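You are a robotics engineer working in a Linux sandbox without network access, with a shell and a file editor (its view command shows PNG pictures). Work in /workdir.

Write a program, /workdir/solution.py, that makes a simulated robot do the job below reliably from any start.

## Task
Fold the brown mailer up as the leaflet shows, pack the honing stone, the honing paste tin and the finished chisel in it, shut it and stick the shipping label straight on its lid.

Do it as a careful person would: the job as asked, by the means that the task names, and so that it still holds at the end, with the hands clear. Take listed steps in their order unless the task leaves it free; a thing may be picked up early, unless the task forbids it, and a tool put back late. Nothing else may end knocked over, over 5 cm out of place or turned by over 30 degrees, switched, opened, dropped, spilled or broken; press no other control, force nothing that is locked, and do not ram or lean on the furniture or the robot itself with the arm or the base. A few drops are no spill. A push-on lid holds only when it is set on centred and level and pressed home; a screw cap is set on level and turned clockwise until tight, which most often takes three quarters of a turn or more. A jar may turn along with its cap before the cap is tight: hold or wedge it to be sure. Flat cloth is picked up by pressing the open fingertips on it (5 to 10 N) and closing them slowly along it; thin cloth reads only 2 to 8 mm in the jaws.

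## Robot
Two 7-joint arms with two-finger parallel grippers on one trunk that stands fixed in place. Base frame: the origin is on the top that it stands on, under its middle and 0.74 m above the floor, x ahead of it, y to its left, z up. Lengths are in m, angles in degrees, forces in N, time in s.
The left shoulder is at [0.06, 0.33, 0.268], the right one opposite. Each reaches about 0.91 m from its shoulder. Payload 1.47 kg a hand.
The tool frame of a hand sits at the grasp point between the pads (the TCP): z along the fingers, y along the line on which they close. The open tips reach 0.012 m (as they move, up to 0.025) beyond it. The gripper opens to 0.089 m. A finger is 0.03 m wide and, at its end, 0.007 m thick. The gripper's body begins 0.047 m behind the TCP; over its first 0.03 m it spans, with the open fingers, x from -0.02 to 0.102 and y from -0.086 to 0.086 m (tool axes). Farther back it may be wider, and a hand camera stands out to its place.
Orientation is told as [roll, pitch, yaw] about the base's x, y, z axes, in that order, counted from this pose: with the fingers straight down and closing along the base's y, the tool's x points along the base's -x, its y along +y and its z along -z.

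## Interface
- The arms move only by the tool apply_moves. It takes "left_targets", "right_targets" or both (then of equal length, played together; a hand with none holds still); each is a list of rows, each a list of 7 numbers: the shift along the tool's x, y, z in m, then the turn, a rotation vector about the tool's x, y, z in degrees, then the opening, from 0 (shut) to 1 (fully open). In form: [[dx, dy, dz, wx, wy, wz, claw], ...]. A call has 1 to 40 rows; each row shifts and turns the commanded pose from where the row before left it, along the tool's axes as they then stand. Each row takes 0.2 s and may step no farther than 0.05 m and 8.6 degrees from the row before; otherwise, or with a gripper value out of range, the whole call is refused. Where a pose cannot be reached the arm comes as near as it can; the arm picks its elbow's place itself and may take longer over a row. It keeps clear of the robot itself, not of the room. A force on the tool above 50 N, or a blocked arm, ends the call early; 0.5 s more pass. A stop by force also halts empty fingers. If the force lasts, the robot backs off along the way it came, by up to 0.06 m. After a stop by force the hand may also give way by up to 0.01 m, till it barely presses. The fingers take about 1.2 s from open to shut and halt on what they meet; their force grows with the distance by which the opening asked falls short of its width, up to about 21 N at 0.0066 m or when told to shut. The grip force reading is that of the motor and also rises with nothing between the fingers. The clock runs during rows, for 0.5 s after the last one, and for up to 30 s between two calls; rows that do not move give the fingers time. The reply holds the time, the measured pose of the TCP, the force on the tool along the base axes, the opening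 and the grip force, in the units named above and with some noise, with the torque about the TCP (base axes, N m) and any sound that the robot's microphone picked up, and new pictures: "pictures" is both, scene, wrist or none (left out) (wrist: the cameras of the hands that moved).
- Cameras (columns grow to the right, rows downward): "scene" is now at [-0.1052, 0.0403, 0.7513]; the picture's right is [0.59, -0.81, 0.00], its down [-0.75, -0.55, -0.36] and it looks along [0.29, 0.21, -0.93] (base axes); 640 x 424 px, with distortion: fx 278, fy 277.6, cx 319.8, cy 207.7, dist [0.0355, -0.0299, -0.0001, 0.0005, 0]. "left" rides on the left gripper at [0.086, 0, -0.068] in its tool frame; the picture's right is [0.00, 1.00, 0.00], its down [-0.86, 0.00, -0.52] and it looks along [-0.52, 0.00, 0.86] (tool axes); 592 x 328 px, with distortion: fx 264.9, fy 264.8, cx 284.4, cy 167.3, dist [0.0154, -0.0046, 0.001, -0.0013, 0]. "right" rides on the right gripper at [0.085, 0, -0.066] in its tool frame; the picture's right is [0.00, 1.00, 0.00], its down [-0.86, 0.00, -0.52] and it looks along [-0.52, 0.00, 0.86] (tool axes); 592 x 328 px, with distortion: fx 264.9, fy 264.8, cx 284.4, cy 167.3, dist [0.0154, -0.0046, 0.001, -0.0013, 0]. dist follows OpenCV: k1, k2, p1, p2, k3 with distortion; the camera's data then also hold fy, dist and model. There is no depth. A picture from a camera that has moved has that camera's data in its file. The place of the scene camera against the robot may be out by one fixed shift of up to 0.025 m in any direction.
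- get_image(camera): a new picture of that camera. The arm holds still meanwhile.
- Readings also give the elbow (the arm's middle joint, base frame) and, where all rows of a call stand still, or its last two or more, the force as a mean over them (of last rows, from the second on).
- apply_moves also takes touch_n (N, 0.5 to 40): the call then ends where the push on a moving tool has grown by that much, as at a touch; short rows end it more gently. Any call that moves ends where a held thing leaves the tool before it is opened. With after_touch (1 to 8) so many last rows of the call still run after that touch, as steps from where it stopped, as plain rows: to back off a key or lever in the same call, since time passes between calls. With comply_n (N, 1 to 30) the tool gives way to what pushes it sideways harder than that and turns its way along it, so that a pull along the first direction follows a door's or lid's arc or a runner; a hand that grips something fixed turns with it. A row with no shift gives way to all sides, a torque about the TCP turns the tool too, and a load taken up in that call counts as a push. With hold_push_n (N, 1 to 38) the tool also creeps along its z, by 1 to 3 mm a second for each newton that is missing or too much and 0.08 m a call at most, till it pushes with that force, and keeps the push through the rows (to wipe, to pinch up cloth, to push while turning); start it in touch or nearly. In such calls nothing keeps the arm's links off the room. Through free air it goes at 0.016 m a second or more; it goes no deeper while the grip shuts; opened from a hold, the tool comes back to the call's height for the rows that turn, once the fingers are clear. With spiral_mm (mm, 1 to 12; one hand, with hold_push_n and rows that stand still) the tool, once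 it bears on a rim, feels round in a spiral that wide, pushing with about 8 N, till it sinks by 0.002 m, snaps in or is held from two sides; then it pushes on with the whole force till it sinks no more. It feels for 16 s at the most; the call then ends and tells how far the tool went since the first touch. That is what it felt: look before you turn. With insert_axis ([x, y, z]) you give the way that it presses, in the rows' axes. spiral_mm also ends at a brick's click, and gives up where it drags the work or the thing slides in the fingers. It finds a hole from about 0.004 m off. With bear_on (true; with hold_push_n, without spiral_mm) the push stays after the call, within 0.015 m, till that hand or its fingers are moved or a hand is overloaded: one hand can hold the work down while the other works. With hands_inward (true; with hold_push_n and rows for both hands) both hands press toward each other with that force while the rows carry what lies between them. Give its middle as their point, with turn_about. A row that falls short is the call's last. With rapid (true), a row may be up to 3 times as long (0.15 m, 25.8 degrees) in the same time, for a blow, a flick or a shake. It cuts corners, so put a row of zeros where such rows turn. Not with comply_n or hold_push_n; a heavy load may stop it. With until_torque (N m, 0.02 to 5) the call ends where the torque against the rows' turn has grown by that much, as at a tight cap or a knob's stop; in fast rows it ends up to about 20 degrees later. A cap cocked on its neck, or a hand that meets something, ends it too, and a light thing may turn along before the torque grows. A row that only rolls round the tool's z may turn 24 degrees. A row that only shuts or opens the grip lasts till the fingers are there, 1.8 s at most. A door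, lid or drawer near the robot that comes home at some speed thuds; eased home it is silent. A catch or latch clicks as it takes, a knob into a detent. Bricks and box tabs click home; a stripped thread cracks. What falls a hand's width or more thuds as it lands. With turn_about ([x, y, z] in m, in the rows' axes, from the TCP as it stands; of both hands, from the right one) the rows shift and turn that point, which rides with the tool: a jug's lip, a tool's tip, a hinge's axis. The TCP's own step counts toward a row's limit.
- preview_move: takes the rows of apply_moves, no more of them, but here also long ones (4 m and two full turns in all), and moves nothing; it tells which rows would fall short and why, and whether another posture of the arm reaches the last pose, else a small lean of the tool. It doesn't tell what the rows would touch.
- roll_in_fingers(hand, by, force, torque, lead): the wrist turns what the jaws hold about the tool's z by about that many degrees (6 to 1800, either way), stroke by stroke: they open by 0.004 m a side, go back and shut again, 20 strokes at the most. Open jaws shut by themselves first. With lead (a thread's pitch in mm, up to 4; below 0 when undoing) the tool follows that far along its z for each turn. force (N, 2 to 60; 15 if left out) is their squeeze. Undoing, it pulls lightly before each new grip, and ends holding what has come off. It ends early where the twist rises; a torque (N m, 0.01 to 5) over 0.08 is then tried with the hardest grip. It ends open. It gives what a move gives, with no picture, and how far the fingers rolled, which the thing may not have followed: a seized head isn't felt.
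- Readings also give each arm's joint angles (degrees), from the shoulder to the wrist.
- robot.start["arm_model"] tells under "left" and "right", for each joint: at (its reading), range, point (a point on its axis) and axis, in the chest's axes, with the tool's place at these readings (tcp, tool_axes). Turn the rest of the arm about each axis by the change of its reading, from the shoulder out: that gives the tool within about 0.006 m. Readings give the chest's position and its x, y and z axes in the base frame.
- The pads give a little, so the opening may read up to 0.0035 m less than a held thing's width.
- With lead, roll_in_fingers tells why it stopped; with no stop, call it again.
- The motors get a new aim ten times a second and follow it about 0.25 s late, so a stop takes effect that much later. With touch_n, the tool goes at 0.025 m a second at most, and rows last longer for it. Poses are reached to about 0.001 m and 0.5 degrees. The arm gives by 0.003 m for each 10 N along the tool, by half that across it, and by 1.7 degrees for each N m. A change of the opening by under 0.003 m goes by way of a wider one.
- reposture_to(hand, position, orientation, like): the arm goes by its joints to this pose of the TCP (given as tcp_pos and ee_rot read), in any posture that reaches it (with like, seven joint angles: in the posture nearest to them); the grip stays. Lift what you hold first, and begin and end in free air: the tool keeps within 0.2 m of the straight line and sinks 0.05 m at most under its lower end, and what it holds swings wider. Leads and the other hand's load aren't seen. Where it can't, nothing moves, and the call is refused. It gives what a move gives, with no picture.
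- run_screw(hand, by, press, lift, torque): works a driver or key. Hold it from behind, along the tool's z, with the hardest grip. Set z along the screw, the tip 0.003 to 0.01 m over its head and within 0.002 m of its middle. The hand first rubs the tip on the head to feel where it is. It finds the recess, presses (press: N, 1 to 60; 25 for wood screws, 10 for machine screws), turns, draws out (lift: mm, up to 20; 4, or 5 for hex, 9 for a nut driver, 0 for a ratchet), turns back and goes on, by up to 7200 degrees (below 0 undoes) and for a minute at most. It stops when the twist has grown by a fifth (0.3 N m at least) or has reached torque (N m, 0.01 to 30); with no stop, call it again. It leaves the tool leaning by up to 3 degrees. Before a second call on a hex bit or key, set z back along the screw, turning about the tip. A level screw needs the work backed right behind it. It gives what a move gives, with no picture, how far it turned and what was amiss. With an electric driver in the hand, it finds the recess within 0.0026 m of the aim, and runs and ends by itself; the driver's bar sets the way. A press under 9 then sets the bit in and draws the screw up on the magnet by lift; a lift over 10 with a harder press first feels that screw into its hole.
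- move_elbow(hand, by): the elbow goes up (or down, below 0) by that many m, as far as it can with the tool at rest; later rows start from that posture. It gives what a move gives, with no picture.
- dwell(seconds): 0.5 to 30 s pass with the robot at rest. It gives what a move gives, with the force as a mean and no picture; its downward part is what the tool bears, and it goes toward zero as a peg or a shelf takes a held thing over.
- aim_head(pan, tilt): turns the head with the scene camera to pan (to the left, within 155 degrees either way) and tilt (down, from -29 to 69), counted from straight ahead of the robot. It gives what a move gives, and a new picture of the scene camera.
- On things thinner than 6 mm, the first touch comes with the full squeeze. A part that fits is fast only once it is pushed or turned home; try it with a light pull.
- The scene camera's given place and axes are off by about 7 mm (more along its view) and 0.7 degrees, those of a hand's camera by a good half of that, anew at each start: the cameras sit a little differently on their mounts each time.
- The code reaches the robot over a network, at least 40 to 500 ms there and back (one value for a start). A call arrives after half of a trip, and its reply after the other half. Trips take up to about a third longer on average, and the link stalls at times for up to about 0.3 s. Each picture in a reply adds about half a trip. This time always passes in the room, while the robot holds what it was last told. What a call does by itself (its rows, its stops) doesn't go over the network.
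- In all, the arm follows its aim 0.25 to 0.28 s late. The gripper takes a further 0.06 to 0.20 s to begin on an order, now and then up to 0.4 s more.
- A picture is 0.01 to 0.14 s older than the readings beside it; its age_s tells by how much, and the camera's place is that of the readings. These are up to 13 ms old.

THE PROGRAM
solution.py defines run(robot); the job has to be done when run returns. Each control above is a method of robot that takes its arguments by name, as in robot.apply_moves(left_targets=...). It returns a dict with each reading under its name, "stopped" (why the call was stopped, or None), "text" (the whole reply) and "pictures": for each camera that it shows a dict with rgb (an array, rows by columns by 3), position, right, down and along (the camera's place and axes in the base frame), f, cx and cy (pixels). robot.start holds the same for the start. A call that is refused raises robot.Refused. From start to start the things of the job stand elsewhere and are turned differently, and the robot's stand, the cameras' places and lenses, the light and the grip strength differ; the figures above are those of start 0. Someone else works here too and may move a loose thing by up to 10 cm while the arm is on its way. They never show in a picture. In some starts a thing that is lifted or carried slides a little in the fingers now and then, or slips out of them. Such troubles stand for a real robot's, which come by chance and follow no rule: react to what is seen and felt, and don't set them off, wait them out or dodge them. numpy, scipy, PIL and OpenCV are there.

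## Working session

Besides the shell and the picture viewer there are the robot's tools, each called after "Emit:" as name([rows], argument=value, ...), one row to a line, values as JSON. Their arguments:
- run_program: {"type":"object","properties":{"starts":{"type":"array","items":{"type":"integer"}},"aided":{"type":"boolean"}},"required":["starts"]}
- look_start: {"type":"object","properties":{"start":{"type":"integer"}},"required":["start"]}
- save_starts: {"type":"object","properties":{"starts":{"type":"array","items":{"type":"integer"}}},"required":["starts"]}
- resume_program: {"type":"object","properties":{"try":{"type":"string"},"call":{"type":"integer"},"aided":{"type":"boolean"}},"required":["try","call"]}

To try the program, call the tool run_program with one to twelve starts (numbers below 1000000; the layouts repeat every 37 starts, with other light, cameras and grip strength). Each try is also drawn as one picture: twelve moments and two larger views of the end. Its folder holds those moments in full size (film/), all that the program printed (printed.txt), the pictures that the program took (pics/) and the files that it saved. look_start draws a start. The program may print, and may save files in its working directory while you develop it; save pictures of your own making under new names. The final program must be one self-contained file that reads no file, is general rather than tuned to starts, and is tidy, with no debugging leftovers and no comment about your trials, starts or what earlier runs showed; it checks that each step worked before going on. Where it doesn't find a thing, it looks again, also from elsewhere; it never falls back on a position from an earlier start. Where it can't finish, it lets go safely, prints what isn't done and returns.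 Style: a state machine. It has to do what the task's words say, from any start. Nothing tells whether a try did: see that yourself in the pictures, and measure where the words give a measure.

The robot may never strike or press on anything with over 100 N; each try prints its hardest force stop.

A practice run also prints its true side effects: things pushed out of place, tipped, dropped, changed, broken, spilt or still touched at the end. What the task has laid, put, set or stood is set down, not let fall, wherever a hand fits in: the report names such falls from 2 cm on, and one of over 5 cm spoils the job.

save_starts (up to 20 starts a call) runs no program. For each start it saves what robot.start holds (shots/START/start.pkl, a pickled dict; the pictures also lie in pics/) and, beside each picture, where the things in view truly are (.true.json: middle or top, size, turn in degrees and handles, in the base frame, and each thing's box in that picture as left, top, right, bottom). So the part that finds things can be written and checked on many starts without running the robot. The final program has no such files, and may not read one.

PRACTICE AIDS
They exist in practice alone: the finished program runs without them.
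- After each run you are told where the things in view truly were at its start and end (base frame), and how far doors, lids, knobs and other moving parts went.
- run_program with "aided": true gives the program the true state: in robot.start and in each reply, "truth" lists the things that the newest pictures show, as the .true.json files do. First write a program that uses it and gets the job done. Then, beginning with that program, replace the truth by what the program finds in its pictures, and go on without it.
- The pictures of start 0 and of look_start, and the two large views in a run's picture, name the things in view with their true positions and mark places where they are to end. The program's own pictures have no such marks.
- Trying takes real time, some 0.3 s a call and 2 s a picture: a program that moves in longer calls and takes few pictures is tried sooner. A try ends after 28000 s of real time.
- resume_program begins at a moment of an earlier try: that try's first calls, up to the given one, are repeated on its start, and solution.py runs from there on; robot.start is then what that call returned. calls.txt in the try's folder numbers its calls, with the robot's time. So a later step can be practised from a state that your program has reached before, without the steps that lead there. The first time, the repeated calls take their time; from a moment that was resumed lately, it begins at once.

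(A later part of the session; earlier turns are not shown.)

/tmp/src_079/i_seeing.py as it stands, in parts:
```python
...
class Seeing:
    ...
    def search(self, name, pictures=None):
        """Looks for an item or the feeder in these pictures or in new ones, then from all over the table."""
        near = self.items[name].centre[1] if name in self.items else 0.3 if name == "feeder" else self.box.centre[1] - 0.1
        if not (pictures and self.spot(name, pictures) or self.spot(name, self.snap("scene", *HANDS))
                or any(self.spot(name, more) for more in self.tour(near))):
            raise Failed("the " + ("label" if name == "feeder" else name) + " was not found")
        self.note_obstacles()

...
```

```bash
cd /workdir; sed -n 261,430p runs/080_start1112/log.txt | sed -E "s/'//g; s/array//g" | cut -c1-330
```

```text
STEP (fold_side, 1) after call 216
#217 382s set_grip:132<let_go:20  l[445.3 200.   48.2] F=[0.0, -0.6, -0.3] w=35.7 {front: 91.7, +front ear: 89.5, -front ear: 88.9, -back ear: 90.8, +back ear: 87.4, back: 51.4}[([0.386, 0.16, 0.002], 91.0, 0)] 
#218 383s withdraw:139<let_go:22  l[443.  227.7 114. ] F=[1.2, 0.1, 0.7] w=35.7 {-front ear: 88.9, +front ear: 89.5, front: 91.7, -back ear: 90.8, +back ear: 87.4, -lid wing: 1.3}[([0.386, 0.16, 0.002], 91.0, 0)] 
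#219 385s swing:172<travel:163 reposture_to l[491.9 318.9 307.4] F=[0.3, 1.3, 0.5] w=35.7 {-front ear: 88.9, -back ear: 90.8, -lid wing: 1.3, front: 91.7, back: 51.4, lid: 10.2}[([0.386, 0.16, 0.002], 91.0, 0)] 
#220 387s swing:172<travel:163 reposture_to r[491.6  -1.4 307. ] F=[-0.1, -0.1, 0.0] w=0.0 {-front ear: 88.9, +front ear: 89.5, -lid wing: 1.3, -back ear: 90.8, +back ear: 87.4, front: 91.7}[([0.386, 0.16, 0.002], 91.0, 0)] 
#221 0s snap:15<snap:84 get_image {-front ear: 88.9, +front ear: 89.5, -lid wing: 1.3, -back ear: 90.8, +back ear: 87.4, front: 91.7}[([0.386, 0.16, 0.002], 91.0, 0)] taken
#222 0s snap:15<snap:84 get_image {-front ear: 88.9, +front ear: 89.5, -lid wing: 1.3, -back ear: 90.8, +back ear: 87.4, front: 91.7}[([0.386, 0.16, 0.002], 91.0, 0)] taken
#223 0s snap:15<snap:84 get_image {-front ear: 88.9, +front ear: 89.5, -lid wing: 1.3, -back ear: 90.8, +back ear: 87.4, front: 91.7}[([0.386, 0.16, 0.002], 91.0, 0)] taken
LOOK 32 0.8s ( 1.0,-0.9, 0.1)  {} 
#224 391s swing:172<travel:163 reposture_to r[335.4  54.6 132.2] F=[-1.2, -0.4, 0.1] w=0.0 {-lid wing: 1.3, -back ear: 90.8, lid: 10.2, -front ear: 88.9, back: 51.4, front: 91.7}[([0.386, 0.16, 0.002], 91.0, 0)] 
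#225 393s travel:165<go:44  r[335.3  54.8 102.9] F=[-0.1, -0.6, -1.3] w=28.9 {-back ear: 90.8, -lid wing: 1.3, -front ear: 88.9, lid: 10.2, back: 51.4, front: 91.7}[([0.386, 0.16, 0.002], 91.0, 0)] 
#226 395s grasp:60<take_back_ear:156  r[341.3  53.6  59.8] F=[-0.3, 0.1, -0.2] w=28.9 {-back ear: 90.8, -front ear: 88.9, -lid wing: 1.3, back: 51.4, lid: 10.2, front: 91.7}[([0.386, 0.16, 0.002], 91.0, 0)] 
#227 397s set_grip:132<grasp:62  r[341.5  53.4  59.4] F=[-0.2, 0.2, -1.0] w=2.7 {-back ear: 91.3, -front ear: 88.8, -lid wing: 1.3, back: 51.5, lid: 10.1, front: 91.7}[([0.386, 0.159, 0.002], 92.0, 0)] 
#228 399s take_back_ear:157<fold_side:184  r[371.   54.9  45.4] F=[-0.3, 0.2, -0.1] w=2.7 {-back ear: 89.0, -front ear: 88.8, -lid wing: 1.3, back: 83.5, front: 91.6, lid: 10.1}[([0.384, 0.161, 0.003], 92.0, 1)] 
#229 0s snap:15<snap:84 get_image {-back ear: 88.9, -front ear: 88.8, -lid wing: 1.3, back: 83.6, front: 91.6, lid: 10.1}[([0.384, 0.161, 0.003], 92.0, 1)] taken
#230 0s snap:15<snap:84 get_image {-back ear: 88.9, -front ear: 88.8, -lid wing: 1.3, back: 83.5, front: 91.6, lid: 10.1}[([0.384, 0.161, 0.003], 92.0, 1)] taken
#231 0s snap:15<snap:84 get_image {-back ear: 88.9, -front ear: 88.8, -lid wing: 1.3, back: 83.5, front: 91.6, lid: 10.1}[([0.384, 0.161, 0.003], 92.0, 1)] taken
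LOOK 33 0.9s (-0.3,-0.8, 0.1)  {back: 86, -be: 89} 
#232 404s swing:172<travel:163 reposture_to l[378.6 125.4 305.3] F=[1.0, -0.3, 0.6] w=35.7 {-back ear: 88.9, -front ear: 88.8, -lid wing: 1.3, back: 83.5, front: 91.6, lid: 10.1}[([0.384, 0.161, 0.003], 92.0, 1)] 
#233 406s travel:165<go:44  l[379.5  98.7 234. ] F=[-1.1, 0.8, 0.7] w=0.3 {-back ear: 88.9, -front ear: 88.8, -lid wing: 1.3, back: 83.5, front: 91.6, lid: 10.1}[([0.384, 0.161, 0.003], 93.0, 1)] 
#234 411s bend_lid_back:170<fold_side:186  l[380.3 101.5 234.9] F=[0.6, -0.2, 0.7] w=0.3 {-back ear: 88.0, -front ear: 88.8, -lid wing: 1.3, back: 83.4, tuck flap: -1.5, front: 91.6, lid: -14.9}[([0.382, 0.162, 0.003], 93.0, 1)] 
#235 412s withdraw:139<let_go:22  l[380.6 114.6 274.2] F=[0.2, -0.2, 0.2] w=0.3 {-back ear: 88.0, -front ear: 88.8, -lid wing: 1.3, back: 83.4, front: 91.6, tuck flap: -1.5, lid: -14.9}[([0.382, 0.162, 0.003], 93.0, 1)] 
#236 0s snap:15<snap:84 get_image {-back ear: 88.0, -front ear: 88.8, -lid wing: 1.3, back: 83.4, front: 91.6, tuck flap: -1.5, lid: -14.9, +back ear: 87.4}[([0.382, 0.162, 0.003], 93.0, 1)] taken
#237 0s snap:15<snap:84 get_image {-back ear: 88.0, -front ear: 88.8, -lid wing: 1.3, back: 83.4, front: 91.6, tuck flap: -1.5, lid: -14.9, +front ear: 89.3}[([0.382, 0.162, 0.003], 93.0, 1)] taken
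#238 0s snap:15<snap:84 get_image {-back ear: 88.0, -front ear: 88.8, -lid wing: 1.3, back: 83.4, front: 91.6, tuck flap: -1.5, lid: -14.9, +front ear: 89.3}[([0.382, 0.162, 0.003], 93.0, 1)] taken
LOOK 34 1.0s (-1.4,-1.0, 0.2)  {lid: -14, back: 85} 
#239 419s swing:172<travel:163 reposture_to l[379.8 428.6  71.6] F=[0.2, -0.1, 0.5] w=0.3 {-back ear: 88.1, -front ear: 88.8, -lid wing: 1.3, back: 83.4, front: 91.6, lid: -14.9}[([0.382, 0.162, 0.003], 93.0, 1)] 
#240 420s travel:165<go:44  l[378.1 427.9  41.1] F=[0.5, -0.4, -0.5] w=0.3 {-back ear: 88.1, -front ear: 88.8, -lid wing: 1.3, back: 83.4, front: 91.6, lid: -14.9}[([0.382, 0.162, 0.003], 93.0, 1)] 
#241 422s fold_side:195<act:110  r[371.7  45.8  44.8] F=[-0.6, -1.0, 0.8] w=3.0 {-back ear: 85.3, -outer: 7.2, -front ear: 88.7, -wall top: 1.3, -lid wing: 1.3, back: 84.1, front: 91.6, lid: -14.9}[([0.377, 0.161, 0.021], 96.0, 9)] 
#242 423s fold_side:196<act:110  l[380.5 399.8  38.4] F=[0.0, 1.9, 0.0] w=0.3 {-back ear: 85.5, -outer: 7.4, -front ear: 88.7, -wall top: 1.3, -lid wing: 1.3, back: 84.1, front: 91.6, +front ear: 89.3}[([0.377, 0.161, 0.021], 96.0, 9)] 
#243 425s fold_side:197<act:110  l[381.3 405.2  39.4] F=[0.2, -0.1, -0.5] w=0.3 r[371.   52.9  45.4] F=[-0.5, -1.1, -0.1] w=3.3 {-back ear: 85.8, +inner: 6.4, -front ear: 88.7, +wall top: 7.2, -wall top: 1.3, -lid wing: 1.3, +outer: 13.3, -inner: 1.1, back: 84.2, front: 91.6, +front ear: 89.3}[([0.378, 0.163, 0.005], 96.0, 1)] 
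#244 428s fold_side:200<act:110  l[387.3 288.4 126.3] F=[1.2, 0.3, -0.7] w=26.8 {-back ear: 86.6, +inner: 7.4, -front ear: 88.7, +wall top: 8.9, -wall top: 1.3, +outer: 90.4, +front ear: 90.1, -lid wing: 1.3, -inner: 1.1, back: 85.2}[([0.379, 0.161, 0.004], 95.0, 1)] 
#245 0s snap:15<snap:84 get_image {-back ear: 86.7, +inner: 7.4, -front ear: 88.7, -wall top: 1.3, +outer: 90.4, +front ear: 90.1, -lid wing: 1.3, -inner: 1.1, back: 85.2, front: 91.6}[([0.379, 0.161, 0.004], 95.0, 1)] taken
#246 0s snap:15<snap:84 get_image {-back ear: 86.7, +inner: 7.4, -front ear: 88.7, +wall top: 8.9, -wall top: 1.3, +outer: 90.4, +front ear: 90.1, -lid wing: 1.3, -inner: 1.1}[([0.38, 0.161, 0.004], 95.0, 1)] taken
#247 0s snap:15<snap:84 get_image {-back ear: 86.6, +inner: 7.4, -front ear: 88.7, +wall top: 8.9, -wall top: 1.3, +outer: 90.4, +front ear: 90.1, -lid wing: 1.3, -inner: 1.1}[([0.38, 0.161, 0.004], 95.0, 1)] taken
LOOK 35 0.8s (-0.7,-0.7,-0.0)  {+o: 88, +t: 11, +i: 10} 
#248 438s fold_side:204<act:110  l[384.7 255.   39.8] F=[-1.2, 1.5, 3.3] w=33.0 {+inner: 83.5, +outer: 89.5, -back ear: 87.2, +front ear: 89.5, +wall top: 72.1, -front ear: 88.7, -wall top: 1.3, front: 91.3, -lid wing: 1.3, -inner: 1.1}[([0.38, 0.16, 0.003], 94.0, 1)] 
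#249 440s fold_side:207<act:110  l[385.  265.7  37.8] F=[-0.4, 0.7, 6.1] w=9.4 r[371.1  52.2  45.1] F=[-0.9, -2.3, -0.4] w=3.3 {+inner: 111.1, +outer: 90.0, -back ear: 87.5, +front ear: 89.6, +wall top: 69.0, -front ear: 88.6, -wall top: 1.3, -lid wing: 1.3, -inner: 1.1, front: 91.3}[([0.381, 0.16, 0.003], 94.0, 1)] 
#250 443s set_grip:132<stroke_home:233  l[384.8 266.1  37.8] F=[0.3, -1.1, 0.6] w=12.7 {+inner: 109.8, +outer: 89.8, -back ear: 86.9, +front ear: 89.6, +wall top: 66.6, -front ear: 88.6, -wall top: 1.2, -lid wing: 1.3, -inner: 1.1, front: 91.3}[([0.381, 0.162, 0.003], 94.0, 1)] 
#251 444s stroke_home:234<fold_side:216  l[384.4 267.   49.9] F=[-0.3, -2.4, -1.1] w=12.7 {+inner: 110.8, +outer: 89.9, -back ear: 86.3, +front ear: 89.6, +wall top: 64.9, -front ear: 88.6, -wall top: 1.2, -lid wing: 1.3, -inner: 1.1, front: 91.3}[([0.38, 0.163, 0.008], 95.0, 2)] 
#252 446s set_grip:132<stroke_home:235  l[384.7 267.   49.3] F=[1.3, 2.4, 0.4] w=9.3 r[370.9  52.5  45.3] F=[-1.0, -2.8, -0.1] w=3.0 {+inner: 114.9, +outer: 90.2, -back ear: 86.7, +front ear: 89.8, +wall top: 64.9, -front ear: 88.6, -wall top: 1.2, -lid wing: 1.3, -inner: 1.1, front: 91.3}[([0.38, 0.161, 0.007], 95.0, 2)] 
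#253 448s stroke_home:236<fold_side:216  l[385.1 267.2  39.4] F=[-0.7, 2.2, 6.8] w=9.3 {+inner: 114.5, +outer: 90.2, +front ear: 89.8, -back ear: 86.6, +wall top: 65.4, -front ear: 88.5, -wall top: 1.2, -lid wing: 1.3, -inner: 1.0, front: 91.3}[([0.379, 0.161, 0.003], 95.0, 1)] 
#254 450s set_grip:132<stroke_home:233  l[385.1 267.1  39.6] F=[-0.2, -1.2, 2.1] w=12.5 {+inner: 111.9, +outer: 89.9, +front ear: 89.6, -back ear: 86.1, +wall top: 64.7, -front ear: 88.5, -wall top: 1.2, -lid wing: 1.3, -inner: 1.0, front: 91.3}[([0.379, 0.162, 0.003], 95.0, 1)] 
#255 452s stroke_home:234<fold_side:216  l[383.8 266.5  49.6] F=[0.2, 1.6, -1.5] w=12.9 {+inner: 112.0, +outer: 89.9, +front ear: 89.6, -back ear: 86.2, +wall top: 63.9, -front ear: 88.9, -wall top: 1.2, -lid wing: 1.2, -inner: 1.0, front: 91.3}[([0.379, 0.163, 0.009], 95.0, 2)] 
#256 453s set_grip:132<stroke_home:235  l[383.9 266.9  49.5] F=[1.0, 3.4, 1.0] w=9.3 r[370.8  52.3  45.5] F=[-1.0, -3.1, 2.0] w=3.3 {+inner: 115.9, +outer: 90.2, +front ear: 89.8, -back ear: 86.5, +wall top: 63.9, -front ear: 89.3, -wall top: 1.2, -lid wing: 1.2, -inner: 1.0, front: 91.3}[([0.379, 0.162, 0.009], 95.0, 2)] 
#257 456s stroke_home:236<fold_side:216  l[384.9 266.7  40. ] F=[0.4, 3.4, 3.7] w=9.3 r[370.8  52.3  45.1] F=[-0.1, -2.2, 1.5] w=3.3 {+inner: 115.8, +outer: 90.3, +front ear: 89.9, -back ear: 86.7, +wall top: 64.0, -front ear: 88.9, -wall top: 1.2, -lid wing: 1.2, -inner: 1.0, front: 91.2}[([0.379, 0.161, 0.003], 95.0, 1)] 
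#258 458s set_grip:132<stroke_home:233  l[385.3 266.9  40.3] F=[-0.1, -0.8, 1.4] w=12.9 {+inner: 112.5, +outer: 89.9, +front ear: 89.6, -back ear: 86.1, +wall top: 63.4, -front ear: 88.9, -wall top: 1.2, -lid wing: 1.2, -inner: 1.0, front: 91.2}[([0.38, 0.163, 0.003], 95.0, 1)] 
#259 460s stroke_home:234<fold_side:216  l[384.1 266.5  48.2] F=[0.7, 0.8, -2.0] w=13.3 {+inner: 112.4, +outer: 89.9, +front ear: 89.6, -back ear: 86.2, +wall top: 62.7, -front ear: 88.8, -wall top: 1.2, -lid wing: 1.2, -inner: 1.0, front: 91.2}[([0.379, 0.162, 0.008], 95.0, 2)] 
#260 461s set_grip:132<stroke_home:235  l[384.4 266.6  48.2] F=[0.8, 3.6, -0.1] w=9.0 r[370.8  51.7  45.4] F=[-1.2, -2.8, 1.3] w=2.9 {+inner: 116.8, +outer: 90.3, +front ear: 89.8, -back ear: 86.7, +wall top: 63.0, -front ear: 89.4, -wall top: 1.2, -lid wing: 1.2, -inner: 1.0, front: 91.3}[([0.379, 0.161, 0.008], 95.0, 2)] 
#261 464s stroke_home:236<fold_side:216  l[385.1 266.   40.1] F=[-0.4, 2.2, 5.4] w=9.0 r[370.8  51.6  44.2] F=[-0.5, -2.7, 0.2] w=2.9 {+inner: 116.4, +outer: 90.3, +front ear: 89.8, -back ear: 86.7, +wall top: 63.4, -front ear: 88.9, -wall top: 1.2, -lid wing: 1.2, -inner: 1.0, front: 91.2}[([0.379, 0.16, 0.002], 95.0, 0)] 
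#262 466s set_grip:132<stroke_home:240  l[385.6 266.6  40.2] F=[0.5, -1.2, 0.8] w=12.8 {+inner: 112.9, +outer: 89.9, +front ear: 89.6, -back ear: 86.3, +wall top: 62.9, -front ear: 88.9, -wall top: 1.2, -lid wing: 1.2, -inner: 1.0, front: 91.2}[([0.38, 0.162, 0.003], 95.0, 1)] 
#263 467s stroke_home:241<fold_side:216  l[383.6 266.   36.2] F=[0.4, -0.1, 1.1] w=12.8 {+inner: 113.6, +outer: 90.0, +front ear: 89.6, -back ear: 86.2, +wall top: 62.6, -front ear: 88.9, -wall top: 1.2, -lid wing: 1.2, -inner: 1.0, front: 91.2}[([0.379, 0.162, 0.003], 95.0, 1)] 
#264 469s set_grip:132<stroke_home:242  l[382.8 266.5  36. ] F=[0.0, 3.3, 0.4] w=9.2 r[370.8  51.9  44.9] F=[-0.8, -2.9, -0.1] w=3.3 {+inner: 117.2, +outer: 90.3, +front ear: 89.8, -back ear: 86.4, +wall top: 62.6, -front ear: 88.9, -wall top: 1.2, -lid wing: 1.2, -inner: 1.0, front: 91.2}[([0.379, 0.161, 0.003], 95.0, 1)] 
#265 470s set_grip:132<let_go:20  r[370.9  52.9  45.9] F=[-0.6, 0.3, -0.4] w=28.8 {+inner: 117.6, +outer: 90.3, +front ear: 89.8, -back ear: 87.6, +wall top: 62.1, -front ear: 88.9, -wall top: 1.2, -lid wing: 1.2, -inner: 1.0, front: 91.2}[([0.378, 0.16, 0.002], 95.0, 0)] 
#266 472s withdraw:139<let_go:22  r[403.6  56.8 108.3] F=[0.5, 0.0, 0.2] w=28.8 {+inner: 117.7, +outer: 90.3, +front ear: 89.8, +wall top: 62.0, -front ear: 88.9, -back ear: 87.6, -lid wing: 1.2, front: 91.2, -wall top: 1.2, back: 84.3}[([0.378, 0.16, 0.002], 95.0, 0)] 
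#267 0s snap:15<snap:84 get_image {+inner: 117.7, +outer: 90.3, +wall top: 62.0, -front ear: 88.9, -back ear: 87.6, -lid wing: 1.2, front: 91.2, -wall top: 1.2, back: 84.3}[([0.378, 0.16, 0.002], 95.0, 0)] taken
#268 0s snap:15<snap:84 get_image {+inner: 117.7, +outer: 90.3, +front ear: 89.8, +wall top: 62.0, -front ear: 88.9, -back ear: 87.6, -lid wing: 1.2, front: 91.2, -wall top: 1.2, back: 84.3}[([0.378, 0.16, 0.002], 95.0, 0)] taken
#269 0s snap:15<snap:84 get_image {+inner: 117.7, +outer: 90.3, +front ear: 89.8, +wall top: 62.0, +back ear: 89.9, -front ear: 88.9, -back ear: 87.6, -lid wing: 1.2, front: 91.2}[([0.378, 0.16, 0.002], 95.0, 0)] taken
LOOK 36 0.9s (-0.2,-1.2, 0.1) +t:79/62 +i:107/118 {+t: 79, +i: 107} 
STEP (fold_side, -1) after call 269
#270 476s swing:172<travel:163 reposture_to r[483.2  -1.6 308.1] F=[0.0, 0.7, 0.2] w=28.8 {+inner: 117.6, +outer: 90.3, +front ear: 89.8, +wall top: 62.1, +back ear: 89.9, front: 91.2, back: 84.3, lid: -14.8, -front ear: 88.9}[([0.378, 0.16, 0.002], 95.0, 0)] 
#271 478s carry:74<bring:101  l[405.5 266.1  36.2] F=[0.6, -0.2, 0.6] w=9.2 {+inner: 117.7, +outer: 90.3, +front ear: 89.8, +wall top: 62.0, +back ear: 89.9, front: 91.2, back: 84.2, lid: -14.8, -front ear: 88.9, -back ear: 87.6}[([0.391, 0.161, 0.002], 90.0, 0)] 
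#272 0s snap:15<snap:84 get_image {+inner: 117.7, +outer: 90.3, +front ear: 89.8, +wall top: 62.0, +back ear: 89.9, front: 91.2, back: 84.2, lid: -14.8, -front ear: 88.9, -back ear: 87.6}[([0.391, 0.161, 0.002], 90.0, 0)] taken
#273 0s snap:15<snap:84 get_image {+inner: 117.7, +outer: 90.3, +front ear: 89.8, +wall top: 62.0, +back ear: 89.9, front: 91.2, back: 84.2, lid: -14.8, -front ear: 88.9, -back ear: 87.6}[([0.391, 0.161, 0.002], 90.0, 0)] taken
#274 0s snap:15<snap:84 get_image {+inner: 117.7, +outer: 90.3, +front ear: 89.8, +wall top: 62.0, +back ear: 89.9, front: 91.2, back: 84.2, lid: -14.8, -front ear: 88.9}[([0.391, 0.161, 0.002], 90.0, 0)] taken
LOOK 37 0.6s ( 1.1,-1.0,-0.1) +t:78/62 +i:107/118 {} 
#275 484s swing:172<travel:163 reposture_to r[ 404.  -106.9   71. ] F=[-0.7, 0.2, -0.8] w=28.8 {+inner: 117.7, +outer: 90.3, +front ear: 89.8, +wall top: 62.0, +back ear: 89.9, -inner: 1.0, front: 91.2, -wall top: 1.2, back: 84.2}[([0.391, 0.161, 0.002], 90.0, 0)] 
#276 486s travel:165<go:44  r[ 405.2 -105.4   41.6] F=[-0.7, -0.7, -0.5] w=0.0 {+inner: 117.7, +outer: 90.3, +front ear: 89.8, +wall top: 62.0, +back ear: 89.9, -inner: 1.0, -wall top: 1.2, front: 91.2, back: 84.2}[([0.391, 0.161, 0.002], 90.0, 0)] 
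#277 488s fold_side:195<act:110  l[406.  271.8  36.7] F=[0.4, -0.4, -0.7] w=9.2 {+inner: 117.8, +outer: 90.3, +front ear: 89.9, +wall top: 61.9, +back ear: 89.9, -inner: 1.0, -wall top: 1.2, front: 91.2, back: 84.2}[([0.391, 0.162, 0.021], 90.0, 10)] 
< truncated lines 70-101 >
...89.6, +front ear: 89.8, +wall top: 64.0, -wall top: 81.0, front: 91.2}[([0.392, 0.162, 0.002], 89.0, 0)] 
#308 544s set_grip:132<stroke_home:240  l[406.8 266.4  44.9] F=[0.0, -1.5, 0.6] w=12.5 {-inner: 99.4, -outer: 89.8, +inner: 112.4, +outer: 89.9, -front ear: 89.6, +front ear: 89.6, +wall top: 63.5, -wall top: 81.0, front: 91.2}[([0.391, 0.163, 0.002], 89.0, 0)] 
#309 545s stroke_home:241<fold_side:225  l[404.9 266.1  36.3] F=[-0.3, -1.2, -0.8] w=12.5 {-inner: 99.4, +inner: 114.0, -outer: 89.8, +outer: 90.0, +front ear: 89.6, -front ear: 89.6, -wall top: 81.0, +wall top: 62.7, front: 91.2, back: 84.5}[([0.391, 0.162, 0.002], 90.0, 0)] 
#310 546s set_grip:132<stroke_home:242  l[405.3 266.8  36. ] F=[-0.1, 0.6, 0.4] w=9.1 {+inner: 116.9, -inner: 99.4, +outer: 90.3, -outer: 90.0, +front ear: 89.8, -front ear: 89.6, -wall top: 81.0, +wall top: 62.9, front: 91.2, back: 84.5}[([0.391, 0.162, 0.002], 90.0, 0)] 
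#311 0s snap:15<snap:84 get_image {+inner: 116.9, -inner: 99.4, +outer: 90.3, -outer: 90.0, +front ear: 89.8, -front ear: 89.6, -wall top: 81.0, +wall top: 62.9, front: 91.2, back: 84.5}[([0.391, 0.162, 0.002], 90.0, 0)] taken
#312 0s snap:15<snap:84 get_image {+inner: 116.9, -inner: 99.4, +outer: 90.3, -outer: 90.0, +front ear: 89.8, -front ear: 89.6, -wall top: 81.0, +wall top: 62.9, front: 91.2, back: 84.5}[([0.391, 0.162, 0.002], 90.0, 0)] taken
#313 0s snap:15<snap:84 get_image {+inner: 116.9, -inner: 99.4, +outer: 90.3, -outer: 90.0, +front ear: 89.8, -front ear: 89.6, -wall top: 81.0, +wall top: 62.9, front: 91.2, back: 84.5}[([0.391, 0.162, 0.002], 90.0, 0)] taken
LOOK 40 0.7s ( 0.4,-3.2, 0.4) +t:80/63 +i:108/117 {+t: 80, +i: 108} 
STEP (seat_side, 1) after call 313
#314 550s set_grip:132<let_go:20  l[405.2 266.   36.4] F=[0.0, -1.3, 0.4] w=71.7 {-inner: 99.4, -outer: 89.9, +outer: 87.0, +front ear: 89.4, -front ear: 89.6, +inner: 93.5, -wall top: 81.0, +wall top: 52.8, front: 91.2, back: 84.5}[([0.391, 0.162, 0.002], 90.0, 0)] 
#315 551s withdraw:139<let_go:22  l[404.6 265.8 109.9] F=[0.4, 0.2, -0.3] w=71.7 {-inner: 99.4, -outer: 89.9, -front ear: 89.6, -wall top: 81.0, +inner: 71.0, +wall top: 39.4, +front ear: 89.4, +outer: 51.8, front: 91.2}[([0.391, 0.162, 0.002], 90.0, 0)] 
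#316 0s snap:15<snap:84 get_image {-inner: 99.4, -outer: 89.9, -front ear: 89.6, -wall top: 81.0, +inner: 71.0, +wall top: 39.4, +front ear: 89.4, +outer: 51.7, front: 91.2, back: 84.5}[([0.391, 0.162, 0.002], 90.0, 0)] taken
#317 0s snap:15<snap:84 get_image {-inner: 99.4, -outer: 89.9, -front ear: 89.6, -wall top: 81.0, +inner: 71.0, -back ear: 89.6, +wall top: 39.4, +front ear: 89.4, +outer: 51.7, front: 91.2}[([0.391, 0.162, 0.002], 90.0, 0)] taken
#318 0s snap:15<snap:84 get_image {-inner: 99.4, -outer: 89.9, -front ear: 89.6, -wall top: 81.0, +inner: 71.0, -back ear: 89.6, +wall top: 39.4, +front ear: 89.4, +outer: 51.7, front: 91.2}[([0.391, 0.162, 0.002], 90.0, 0)] taken
LOOK 41 1.4s ( 0.6,-3.0, 0.1) +o:40/52 +t:78/39 +i:107/71 {} 
#319 556s swing:172<travel:163 reposture_to l[405.7 267.8 122.7] F=[-0.2, -0.3, 0.3] w=71.7 {-inner: 99.4, -outer: 89.9, -front ear: 89.6, -wall top: 81.0, -back ear: 89.6, +inner: 71.0, +wall top: 39.3, +front ear: 89.4, +outer: 51.6, front: 91.2}[([0.391, 0.162, 0.002], 90.0, 0)] 
#320 558s travel:165<go:44  l[405.7 269.2 108.5] F=[-0.1, 1.1, 0.2] w=0.2 {-inner: 99.4, -outer: 89.9, -front ear: 89.6, -wall top: 81.0, +inner: 71.0, -back ear: 89.6, +wall top: 39.3, +front ear: 89.4, +outer: 51.6, front: 91.2}[([0.391, 0.162, 0.002], 90.0, 0)] 
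#321 560s press:286<hold_down:69  l[406.4 268.   91.2] F=[-0.5, -0.3, 2.4] w=0.2 {-inner: 99.4, -outer: 89.9, -front ear: 89.6, -wall top: 81.0, +inner: 76.9, -back ear: 89.6, +wall top: 41.5, +front ear: 89.4, +outer: 51.4, front: 91.2}[([0.391, 0.162, 0.002], 90.0, 0)] stopped in row 5 (left hand): touch
#322 562s push:281<press:288  l[407.5 267.7  90.9] F=[-4.7, -0.5, 11.0] w=0.2 {-inner: 99.4, -outer: 89.8, -front ear: 89.6, -wall top: 81.0, +inner: 77.1, -back ear: 89.6, +wall top: 41.5, +front ear: 89.4, +outer: 51.8, front: 91.2}[([0.392, 0.162, 0.002], 90.0, 0)] 
#323 563s push:281<press:292  l[407.4 267.3  90.5] F=[-1.8, -0.6, 17.9] w=0.2 {-inner: 99.4, -outer: 89.8, -front ear: 89.6, -wall top: 81.0, +inner: 77.4, -back ear: 89.6, +wall top: 41.5, +front ear: 89.4, +outer: 52.2, front: 91.2}[([0.391, 0.162, 0.002], 89.0, 0)] 
#324 564s set_grip:132<let_go:20  l[407.4 267.8  89.7] F=[-2.2, -1.4, 21.0] w=0.2 r[403.4  56.9  37. ] F=[1.1, -0.1, 0.8] w=26.5 {-inner: 98.4, -outer: 89.6, -front ear: 89.6, -wall top: 80.8, +inner: 77.8, -back ear: 89.6, +wall top: 41.5, +front ear: 89.4, +outer: 51.6, front: 91.2}[([0.391, 0.162, 0.002], 89.0, 0)] 
#325 566s withdraw:139<let_go:22  l[407.4 267.6  89.4] F=[-1.4, -0.7, 20.7] w=0.2 r[400.5  55.3 112.6] F=[0.4, 0.3, 0.3] w=26.5 {+inner: 78.3, -wall top: 80.8, +wall top: 41.5, +front ear: 89.4, +outer: 51.8, -inner: 98.4, -outer: 89.6, -front ear: 89.6, -back ear: 89.6, -lid wing: 1.1}[([0.392, 0.162, 0.002], 89.0, 0)] 
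#326 567s travel:158<stand_by:36  l[407.4 267.6  89.3] F=[-1.9, -0.4, 20.8] w=0.2 r[401.9  56.2 127.8] F=[0.5, -0.4, -1.2] w=26.5 {+inner: 78.4, +wall top: 41.5, +front ear: 89.4, -wall top: 80.8, +outer: 51.7, -inner: 98.4, -outer: 89.6, -lid wing: 1.1, -front ear: 89.6, -back ear: 89.6}[([0.392, 0.162, 0.002], 89.0, 0)] 
#327 569s swing:172<travel:163 reposture_to l[407.5 267.7  89.3] F=[-2.3, -1.1, 20.7] w=0.2 r[496.   -0.9 307.7] F=[0.3, 0.5, -1.4] w=26.5 {+inner: 78.5, +wall top: 41.4, +front ear: 89.4, +outer: 51.7, front: 91.2, back: 86.3, lid: -14.5, tuck flap: -1.3, -wall top: 80.8, -inner: 98.4}[([0.392, 0.162, 0.002], 89.0, 0)] 
#328 0s snap:15<snap:84 get_image {+inner: 78.5, +wall top: 41.4, +front ear: 89.4, +outer: 51.6, front: 91.2, back: 86.3, lid: -14.5, tuck flap: -1.3, -wall top: 80.8, -inner: 98.4}[([0.392, 0.162, 0.002], 89.0, 0)] taken
#329 0s snap:15<snap:84 get_image {+inner: 78.5, +wall top: 41.4, +front ear: 89.4, +outer: 51.6, front: 91.2, back: 86.3, lid: -14.5, tuck flap: -1.3, -wall top: 80.8, -inner: 98.4}[([0.392, 0.162, 0.002], 89.0, 0)] taken
#330 0s snap:15<snap:84 get_image {+inner: 78.5, +wall top: 41.4, +front ear: 89.4, +outer: 51.6, +back ear: 88.8, front: 91.2, back: 86.4, lid: -14.5, tuck flap: -1.3}[([0.392, 0.162, 0.002], 89.0, 0)] taken
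LOOK 42 1.2s (-0.1,-0.9, 0.2) +t:60/41 +i:59/78 {+t: 60, +i: 59} 
WHERE [seat_side:272, hold_tray:267, see_side:251] (np.int64(5), np.int64(5), ([0.232, 0.279, 0.477, 0.168]), ([0, 0, 0, 0]))
trouble: a side has sprung open
#331 572s withdraw:139<let_go:22  l[402.6 274.9 129.7] F=[-0.1, 0.2, -0.4] w=0.2 {+inner: 71.1, +wall top: 39.4, +front ear: 89.4, +outer: 51.5, +back ear: 87.6, lid: -14.4, front: 91.1, back: 86.4, tuck flap: -1.3}[([0.39, 0.163, 0.002], 90.0, 0)] 
#332 575s swing:172<travel:163 reposture_to l[496.9 321.4 307.2] F=[-1.1, -0.1, 0.2] w=0.2 {+inner: 71.1, -lid wing: 1.1, -wall top: 80.8, +wall top: 39.4, tuck flap: -1.3, +front ear: 89.4, -outer: 89.6, -inner: 98.4, +outer: 51.5}[([0.39, 0.163, 0.002], 90.0, 0)] 
#333 0s snap:15<snap:84 get_image {+inner: 71.1, -lid wing: 1.1, -wall top: 80.8, +wall top: 39.4, tuck flap: -1.3, +front ear: 89.4, -outer: 89.6, -inner: 98.4, +outer: 51.5}[([0.39, 0.163, 0.002], 90.0, 0)] taken
#334 0s snap:15<snap:84 get_image {+inner: 71.1, -lid wing: 1.1, -wall top: 80.8, +wall top: 39.4, tuck flap: -1.3, +front ear: 89.4, -outer: 89.6, -inner: 98.4, +outer: 51.5}[([0.39, 0.163, 0.002], 90.0, 0)] taken
#335 0s snap:15<snap:84 get_image {+inner: 71.1, -lid wing: 1.1, -wall top: 80.8, +wall top: 39.4, tuck flap: -1.3, +front ear: 89.4, -outer: 89.6, -inner: 98.4, +outer: 51.5}[([0.39, 0.163, 0.002], 90.0, 0)] taken
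LOOK 43 0.6s ( 1.6,-0.7, 0.2) +t:54/39 +i:56/71 {} 
STEP (fold_side, 1) after call 335
#336 0s snap:15<snap:84 get_image {+inner: 71.1, -lid wing: 1.1, -wall top: 80.8, +wall top: 39.4, tuck flap: -1.3, +front ear: 89.4, -outer: 89.6, -inner: 98.4, +outer: 51.5}[([0.39, 0.163, 0.002], 90.0, 0)] taken
#337 0s snap:15<snap:84 get_image {+inner: 71.1, -lid wing: 1.1, -wall top: 80.8, +wall top: 39.4, tuck flap: -1.3, +front ear: 89.4, -outer: 89.6, -inner: 98.4, +outer: 51.5}[([0.39, 0.163, 0.002], 90.0, 0)] taken
#338 0s snap:15<snap:84 get_image {+inner: 71.1, -lid wing: 1.1, -wall top: 80.8, +wall top: 39.4, tuck flap: -1.3, +front ear: 89.4, -outer: 89.6, -inner: 98.4, +outer: 51.5}[([0.39, 0.163, 0.002], 90.0, 0)] taken
LOOK 44 0.6s ( 1.7,-0.7, 0.2) +t:52/39 +i:57/71 {} 
#339 581s swing:172<travel:163 reposture_to r[405.8  57.4 120.9] F=[0.8, -0.1, -0.3] w=26.5 {-wall top: 80.8, -inner: 98.4, -outer: 89.6, -lid wing: 1.1, -back ear: 89.6, front: 91.1, lid: -14.4, back: 86.4, tuck flap: -1.3, +front ear: 89.4}[([0.39, 0.163, 0.002], 90.0, 0)] 
#340 582s travel:165<go:44  r[405.9  57.3  75.7] F=[-1.0, 0.4, -0.5] w=31.2 {-wall top: 80.8, -inner: 98.4, -outer: 89.6, -back ear: 89.6, -lid wing: 1.1, front: 91.1, back: 86.4, lid: -14.4, tuck flap: -1.3, +front ear: 89.4}[([0.39, 0.163, 0.002], 90.0, 0)] 
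#341 585s grasp:60<fold_side:182  r[407.7  55.9  36.2] F=[0.2, 0.5, -0.1] w=31.2 {-outer: 89.6, -inner: 98.4, -wall top: 80.8, -back ear: 89.6, front: 91.1, -lid wing: 1.1, back: 86.4, lid: -14.4, +front ear: 89.4, +back ear: 87.6}[([0.39, 0.163, 0.002], 90.0, 0)] 
#342 586s set_grip:132<grasp:62  r[407.7  55.8  36. ] F=[-0.1, 0.3, 0.4] w=9.3 {-inner: 99.3, -outer: 89.7, -wall top: 81.1, -back ear: 89.5, front: 91.1, back: 86.4, -lid wing: 1.1, lid: -14.4, +front ear: 89.4, +back ear: 87.5}[([0.39, 0.161, 0.002], 90.0, 0)] 
#343 590s swing:172<travel:163 reposture_to l[405.1 361.4  87.9] F=[1.3, -0.7, 0.7] w=0.2 {-inner: 99.3, -outer: 89.8, -wall top: 81.1, -back ear: 89.6, +wall top: 39.3, +inner: 70.9, +outer: 51.3, +front ear: 89.4, front: 91.1, +back ear: 87.5}[([0.39, 0.161, 0.002], 90.0, 0)] 
#344 592s travel:165<go:44  l[405.2 360.5  73.4] F=[-0.3, -0.7, 0.5] w=63.8 {-inner: 99.3, -outer: 89.8, -wall top: 81.1, -back ear: 89.6, +wall top: 39.3, +inner: 70.9, +outer: 51.3, +front ear: 89.3, front: 91.1, +back ear: 87.5}[([0.39, 0.161, 0.002], 90.0, 0)] 
#345 595s fold_side:200<act:110  l[408.  272.6  87.9] F=[0.8, 1.1, 2.8] w=64.0 r[408.1  54.9  36.1] F=[0.4, -2.7, 1.5] w=9.3 {-inner: 99.3, -outer: 90.0, +wall top: 39.5, -wall top: 81.1, +inner: 70.8, -back ear: 89.6, +outer: 75.4, +front ear: 89.3, +back ear: 87.7}[([0.39, 0.16, 0.002], 90.0, 0)] 
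#346 0s snap:15<snap:84 get_image {-inner: 99.3, -outer: 90.0, +wall top: 39.5, -wall top: 81.1, +inner: 70.8, -back ear: 89.6, +outer: 77.3, +front ear: 89.3, +back ear: 87.9}[([0.39, 0.16, 0.002], 90.0, 0)] taken
#347 0s snap:15<snap:84 get_image {-inner: 99.3, -outer: 90.0, +wall top: 39.5, -wall top: 81.1, +inner: 70.8, -back ear: 89.6, +outer: 77.6, +front ear: 89.3, +back ear: 88.0}[([0.39, 0.16, 0.002], 90.0, 0)] taken
#348 0s snap:15<snap:84 get_image {-front ear: 89.6, -inner: 99.3, -outer: 90.0, +wall top: 39.5, -wall top: 81.1, +inner: 70.8, -back ear: 89.6, +outer: 77.9, +front ear: 89.3, front: 91.1}[([0.39, 0.161, 0.002], 90.0, 0)] taken
LOOK 45 1.1s ( 0.3,-3.4,-0.2) +t:53/40 +i:60/71 {+o: 75, +t: 53, +i: 60} 
#349 602s fold_side:204<act:110  l[406.7 256.4  57.7] F=[1.0, 4.1, 3.3] w=52.8 r[409.6  45.8  35.9] F=[-1.8, -5.7, 2.8] w=9.5 {-front ear: 89.8, -inner: 99.3, -outer: 90.3, +wall top: 49.0, +outer: 90.6, +inner: 92.2, +front ear: 99.0, -wall top: 81.0, -back ear: 89.9, front: 91.1}[([0.391, 0.15, 0.002], 91.0, 0)] stopped in row
WHERE [fold_side:205] (np.int64(5), np.int64(5), ([ 0.053, -0.012,  0.037,  0.11 ]), ([36, 24, 36, 32]))
trouble: a side would not roll in
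#350 608s set_grip:132<let_go:20  l[406.8 255.3  58.7] F=[0.9, 0.5, 2.5] w=66.7 {-front ear: 89.8, -inner: 99.4, -outer: 90.3, +wall top: 44.2, +inner: 82.5, +outer: 86.7, +front ear: 89.5, -wall top: 81.0, -back ear: 89.8, front: 91.0}[([0.391, 0.152, 0.002], 90.0, 0)] 
#351 609s withdraw:139<let_go:22  l[407.  276.7 134.4] F=[0.3, 0.5, 0.0] w=64.1 {-front ear: 89.7, -inner: 99.4, -outer: 90.2, -wall top: 81.0, -back ear: 89.7, +inner: 71.0, +wall top: 39.3, +front ear: 89.5, +outer: 51.9}[([0.391, 0.153, 0.002], 90.0, 0)] 
#352 611s set_grip:132<let_go:20  r[409.6  48.3  36. ] F=[0.0, 0.1, -1.7] w=70.5 {-front ear: 89.6, -inner: 98.4, -outer: 89.6, -wall top: 80.9, -back ear: 89.5, +inner: 71.0, +wall top: 39.3, +front ear: 89.5, +outer: 51.8}[([0.391, 0.153, 0.002], 90.0, 0)] 
#353 612s withdraw:139<let_go:22  r[407.2  49.7 103.6] F=[0.0, -0.2, -0.6] w=70.5 {-wall top: 80.9, +inner: 71.0, -inner: 98.4, -outer: 89.6, -front ear: 89.6, +wall top: 39.3, -back ear: 89.5, -lid wing: 1.1, +front ear: 89.5}[([0.391, 0.153, 0.002], 90.0, 0)] 
#354 614s swing:172<travel:163 reposture_to l[495.4 317.7 307.8] F=[0.4, 0.9, -0.7] w=63.6 {-wall top: 80.9, -inner: 98.4, -outer: 89.6, -front ear: 89.6, -back ear: 89.5, -lid wing: 1.1, front: 91.0, lid: -14.4, back: 86.1, tuck flap: -1.2}[([0.391, 0.153, 0.002], 90.0, 0)] 
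#355 615s travel:158<stand_by:36  r[408.3  49.  119.8] F=[-0.2, 0.3, -0.4] w=70.5 {-wall top: 80.9, -inner: 98.4, -outer: 89.6, -front ear: 89.6, -back ear: 89.5, -lid wing: 1.1, front: 91.0, lid: -14.4, back: 86.1, tuck flap: -1.2}[([0.391, 0.153, 0.002], 90.0, 0)] 
#356 617s swing:172<travel:163 reposture_to r[495.1  -2.9 308.1] F=[-0.4, -0.6, -0.4] w=70.5 {-lid wing: 1.1, +inner: 71.0, -wall top: 80.9, +wall top: 39.3, tuck flap: -1.2, -front ear: 89.6, +front ear: 89.5, -inner: 98.4, -outer: 89.6}[([0.391, 0.153, 0.002], 90.0, 0)] 
#357 0s snap:15<snap:84 get_image {-lid wing: 1.1, +inner: 71.0, -wall top: 80.9, +wall top: 39.3, tuck flap: -1.2, -front ear: 89.6, +front ear: 89.5, -inner: 98.4, -outer: 89.6}[([0.391, 0.153, 0.002], 90.0, 0)] taken
#358 0s snap:15<snap:84 get_image {-lid wing: 1.1, +inner: 71.0, -wall top: 80.9, +wall top: 39.3, tuck flap: -1.2, -front ear: 89.6, +front ear: 89.5, -inner: 98.4, -outer: 89.6}[([0.391, 0.153, 0.002], 90.0, 0)] taken
#359 0s snap:15<snap:84 get_image {-lid wing: 1.1, +inner: 71.0, -wall top: 80.9, +wall top: 39.3, tuck flap: -1.2, +front ear: 89.5, -inner: 98.4, -outer: 89.6, +outer: 51.8}[([0.391, 0.153, 0.002], 90.0, 0)] taken
LOOK 46 0.6s ( 1.2,-0.3,-0.1) +t:48/39 +i:59/71 {} 
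STEP (fold_side, 1) after call 359
#360 0s snap:15<snap:84 get_image {-lid wing: 1.1, +inner: 71.0, -wall top: 80.9, +wall top: 39.3, tuck flap: -1.2, +front ear: 89.5, -inner: 98.4, -outer: 89.6, +outer: 51.8}[([0.391, 0.153, 0.002], 90.0, 0)] taken
#361 0s snap:15<snap:84 get_image {-lid wing: 1.1, +inner: 71.0, -wall top: 80.9, +wall top: 39.3, tuck flap: -1.2, +front ear: 89.5, -inner: 98.4, -outer: 89.6, +outer: 51.8}[([0.391, 0.153, 0.002], 90.0, 0)] taken
#362 0s snap:15<snap:84 get_image {-lid wing: 1.1, +inner: 71.0, -wall top: 80.9, +wall top: 39.3, tuck flap: -1.2, +front ear: 89.5, -inner: 98.4, -outer: 89.6, +outer: 51.8}[([0.391, 0.153, 0.002], 90.0, 0)] taken
```

```bash
cd /workdir; cat > tools/sides.py <<'EOF'
import sys,re,glob,ast
for d in sorted(sum((glob.glob(f'/workdir/runs/{r}_start*') for r in sys.argv[1:]),[])):
    try: L=open(d+'/log.txt').read().split('\n')
    except: continue
    out=[];side=None
    for l in L:
        m=re.match(r"STEP \('(fold_side|seat_side)', (-?1)\)",l)
        if m: side='+' if m.group(2)=='1' else '-'; out.append('|'+m.group(1)[0]+side); continue
        if l.startswith('STEP'): side=None
        if side is None: continue
        g=lambda k,s=side:(re.search(r"%s'?: (-?[\d.]+)"%re.escape(s+k),l) or [0,'?'])[1]
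        if re.search(r"s fold_side:20[47]<",l): 
            b=re.search(r"[ {]'?back'?: ([\d.]+)",l)
            out.append(f"{g('wall top')[:2]}/{g('inner')[:-2]}"+(f"b{b[1]}" if b else ''))
        if re.search(r"s stroke_home:236",l):
            s=side if ':216' in l.split('{')[0] else ('+' if side=='-' else '-')
            out.append(('s' if s==side else 'h')+g('wall top',s)[:2])
        if 'click' in l: out.append('CL')
        if l.startswith('trouble'): out.append('TROUBLE')
    print(d.split('/')[-1],' '.join(out)[:230])
EOF
python tools/sides.py 080 078 077 075 074
```

```text
074_start102 |f+ |f- CL
074_start130 |f- TROUBLE |f- TROUBLE |f- TROUBLE |f- TROUBLE
074_start51 |f- CL |f+ CL
074_start52 |f+ CL |f- CL
074_start58 |f- CL |f+ CL
074_start59 |f+ CL |f- CL
074_start80 |f- |f+ CL
074_start82 |f+ CL |f- CL
074_start85 |f+ |f- CL |f+
074_start86 |f+ CL |f- CL
074_start91 |f+ CL |f- CL
074_start99 |f- TROUBLE |f- TROUBLE |f- TROUBLE |f- TROUBLE
075_start100 |f+ 97/58b85.6 72/107b85.1 s80 CL |f- 96/59b85.5 71/108b85.5 s83 CL
075_start106 |f- 98/58b86.2 71/108b85.6 CL s82 |f+ 98/55b85.9 71/108b85.9 s79 CL
075_start122 |f+ 98/58 73/106b86.7 CL s81 |f- 99/54 71/108 s83 CL
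075_start136 |f- 99/56 72/107b86.7 CL s81 |f+ 99/56b86.7 71/108b86.7 s82 CL
075_start167 |f- 99/57b87.6 70/109b87.2 CL s83 |f+ 99/54b87.5 71/108b87.5 CL s83 s83
075_start40 |f+ 98/57b86.4 71/108b86.3 s82 CL |f- 99/55b86.3 71/108b86.3 CL s81
075_start44 |f+ 91/63 71/109b84.0 s80 CL |f- 91/63b84.6 71/108b84.6 s81 CL
075_start47 |f+ 98/55b85.8 71/108b85.4 s80 CL |f- 98/55 71/109 s83 CL
075_start53 |f- 98/54 73/99 s79 s80 CL |f+ 98/52b86.0 98/56b86.0 71/108 CL s80
075_start64 |f+ 97/59 71/108b85.0 s82 CL |f- 96/59 95/59 71/108 s83 CL
075_start72 |f+ 99/57 72/107b88.0 s80 CL |f- 99/54 99/54 72/107 CL s83
075_start73 |f+ 99/59b87.1 75/105b86.5 CL s81 |f- 98/52b86.8 98/55b86.8 71/108b86.8 CL s81
077_start0 
078_start0 
080_start1111 |f+ 99/57b87.4 72/108b86.9 CL s83 |f- 99/55b87.2 71/109b87.2 s83 CL
080_start1112 |f+ 72/83 69/111 s65 s64 s63 |f- 92/63b84.7 70/109b84.7 s81 CL h63 h64 h64 |s+ TROUBLE |f+ 49/92 TROUBLE |f+ 59/109 TROUBLE |f+ 38/79 TROUBLE |f+ 46/70 47/70 TROUBLE |f+ 47/71 TROUBLE
080_start1116 |f- 99/56 72/107b87.3 s80 CL |f+ 99/54 71/108 s79 CL
080_start1118 |f+ 98/57b85.8 71/108b85.3 s82 CL |f- 98/56b85.7 71/108b85.7 s79 CL
080_start1122 |f+ 99/58 72/107b85.9 CL s81 |f- 99/55 71/108 s79 CL
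080_start1123 |f- 99/58b88.9 73/106b88.5 CL s81 |f+ 99/54 71/108 CL s81
080_start1124 |f- 98/59b85.9 71/109b85.4 CL s81 |f+ 97/57b85.7 84/81b85.7 s79 CL s80
080_start1125 |f+ 96/60 71/108b84.9 s80 CL |f- 96/57b85.5 71/109b85.5 s82 CL
080_start1127 |f+ 94/62 71/108 s82 CL |f- 96/56 71/108 s80 CL
080_start1130 |f+ 98/58b85.8 72/108b85.2 CL s80 |f- 97/56 71/108 s80 CL
080_start1131 |f- 91/66b84.6 72/108b83.8 s81 CL |f+ 91/60b84.7 92/64b84.7 71/108b84.7 s80 CL
080_start61 |f- 92/63b84.7 71/109b84.2 s80 CL |f+ 90/56b84.7 92/62b84.7 71/109b84.7 s82 CL
```

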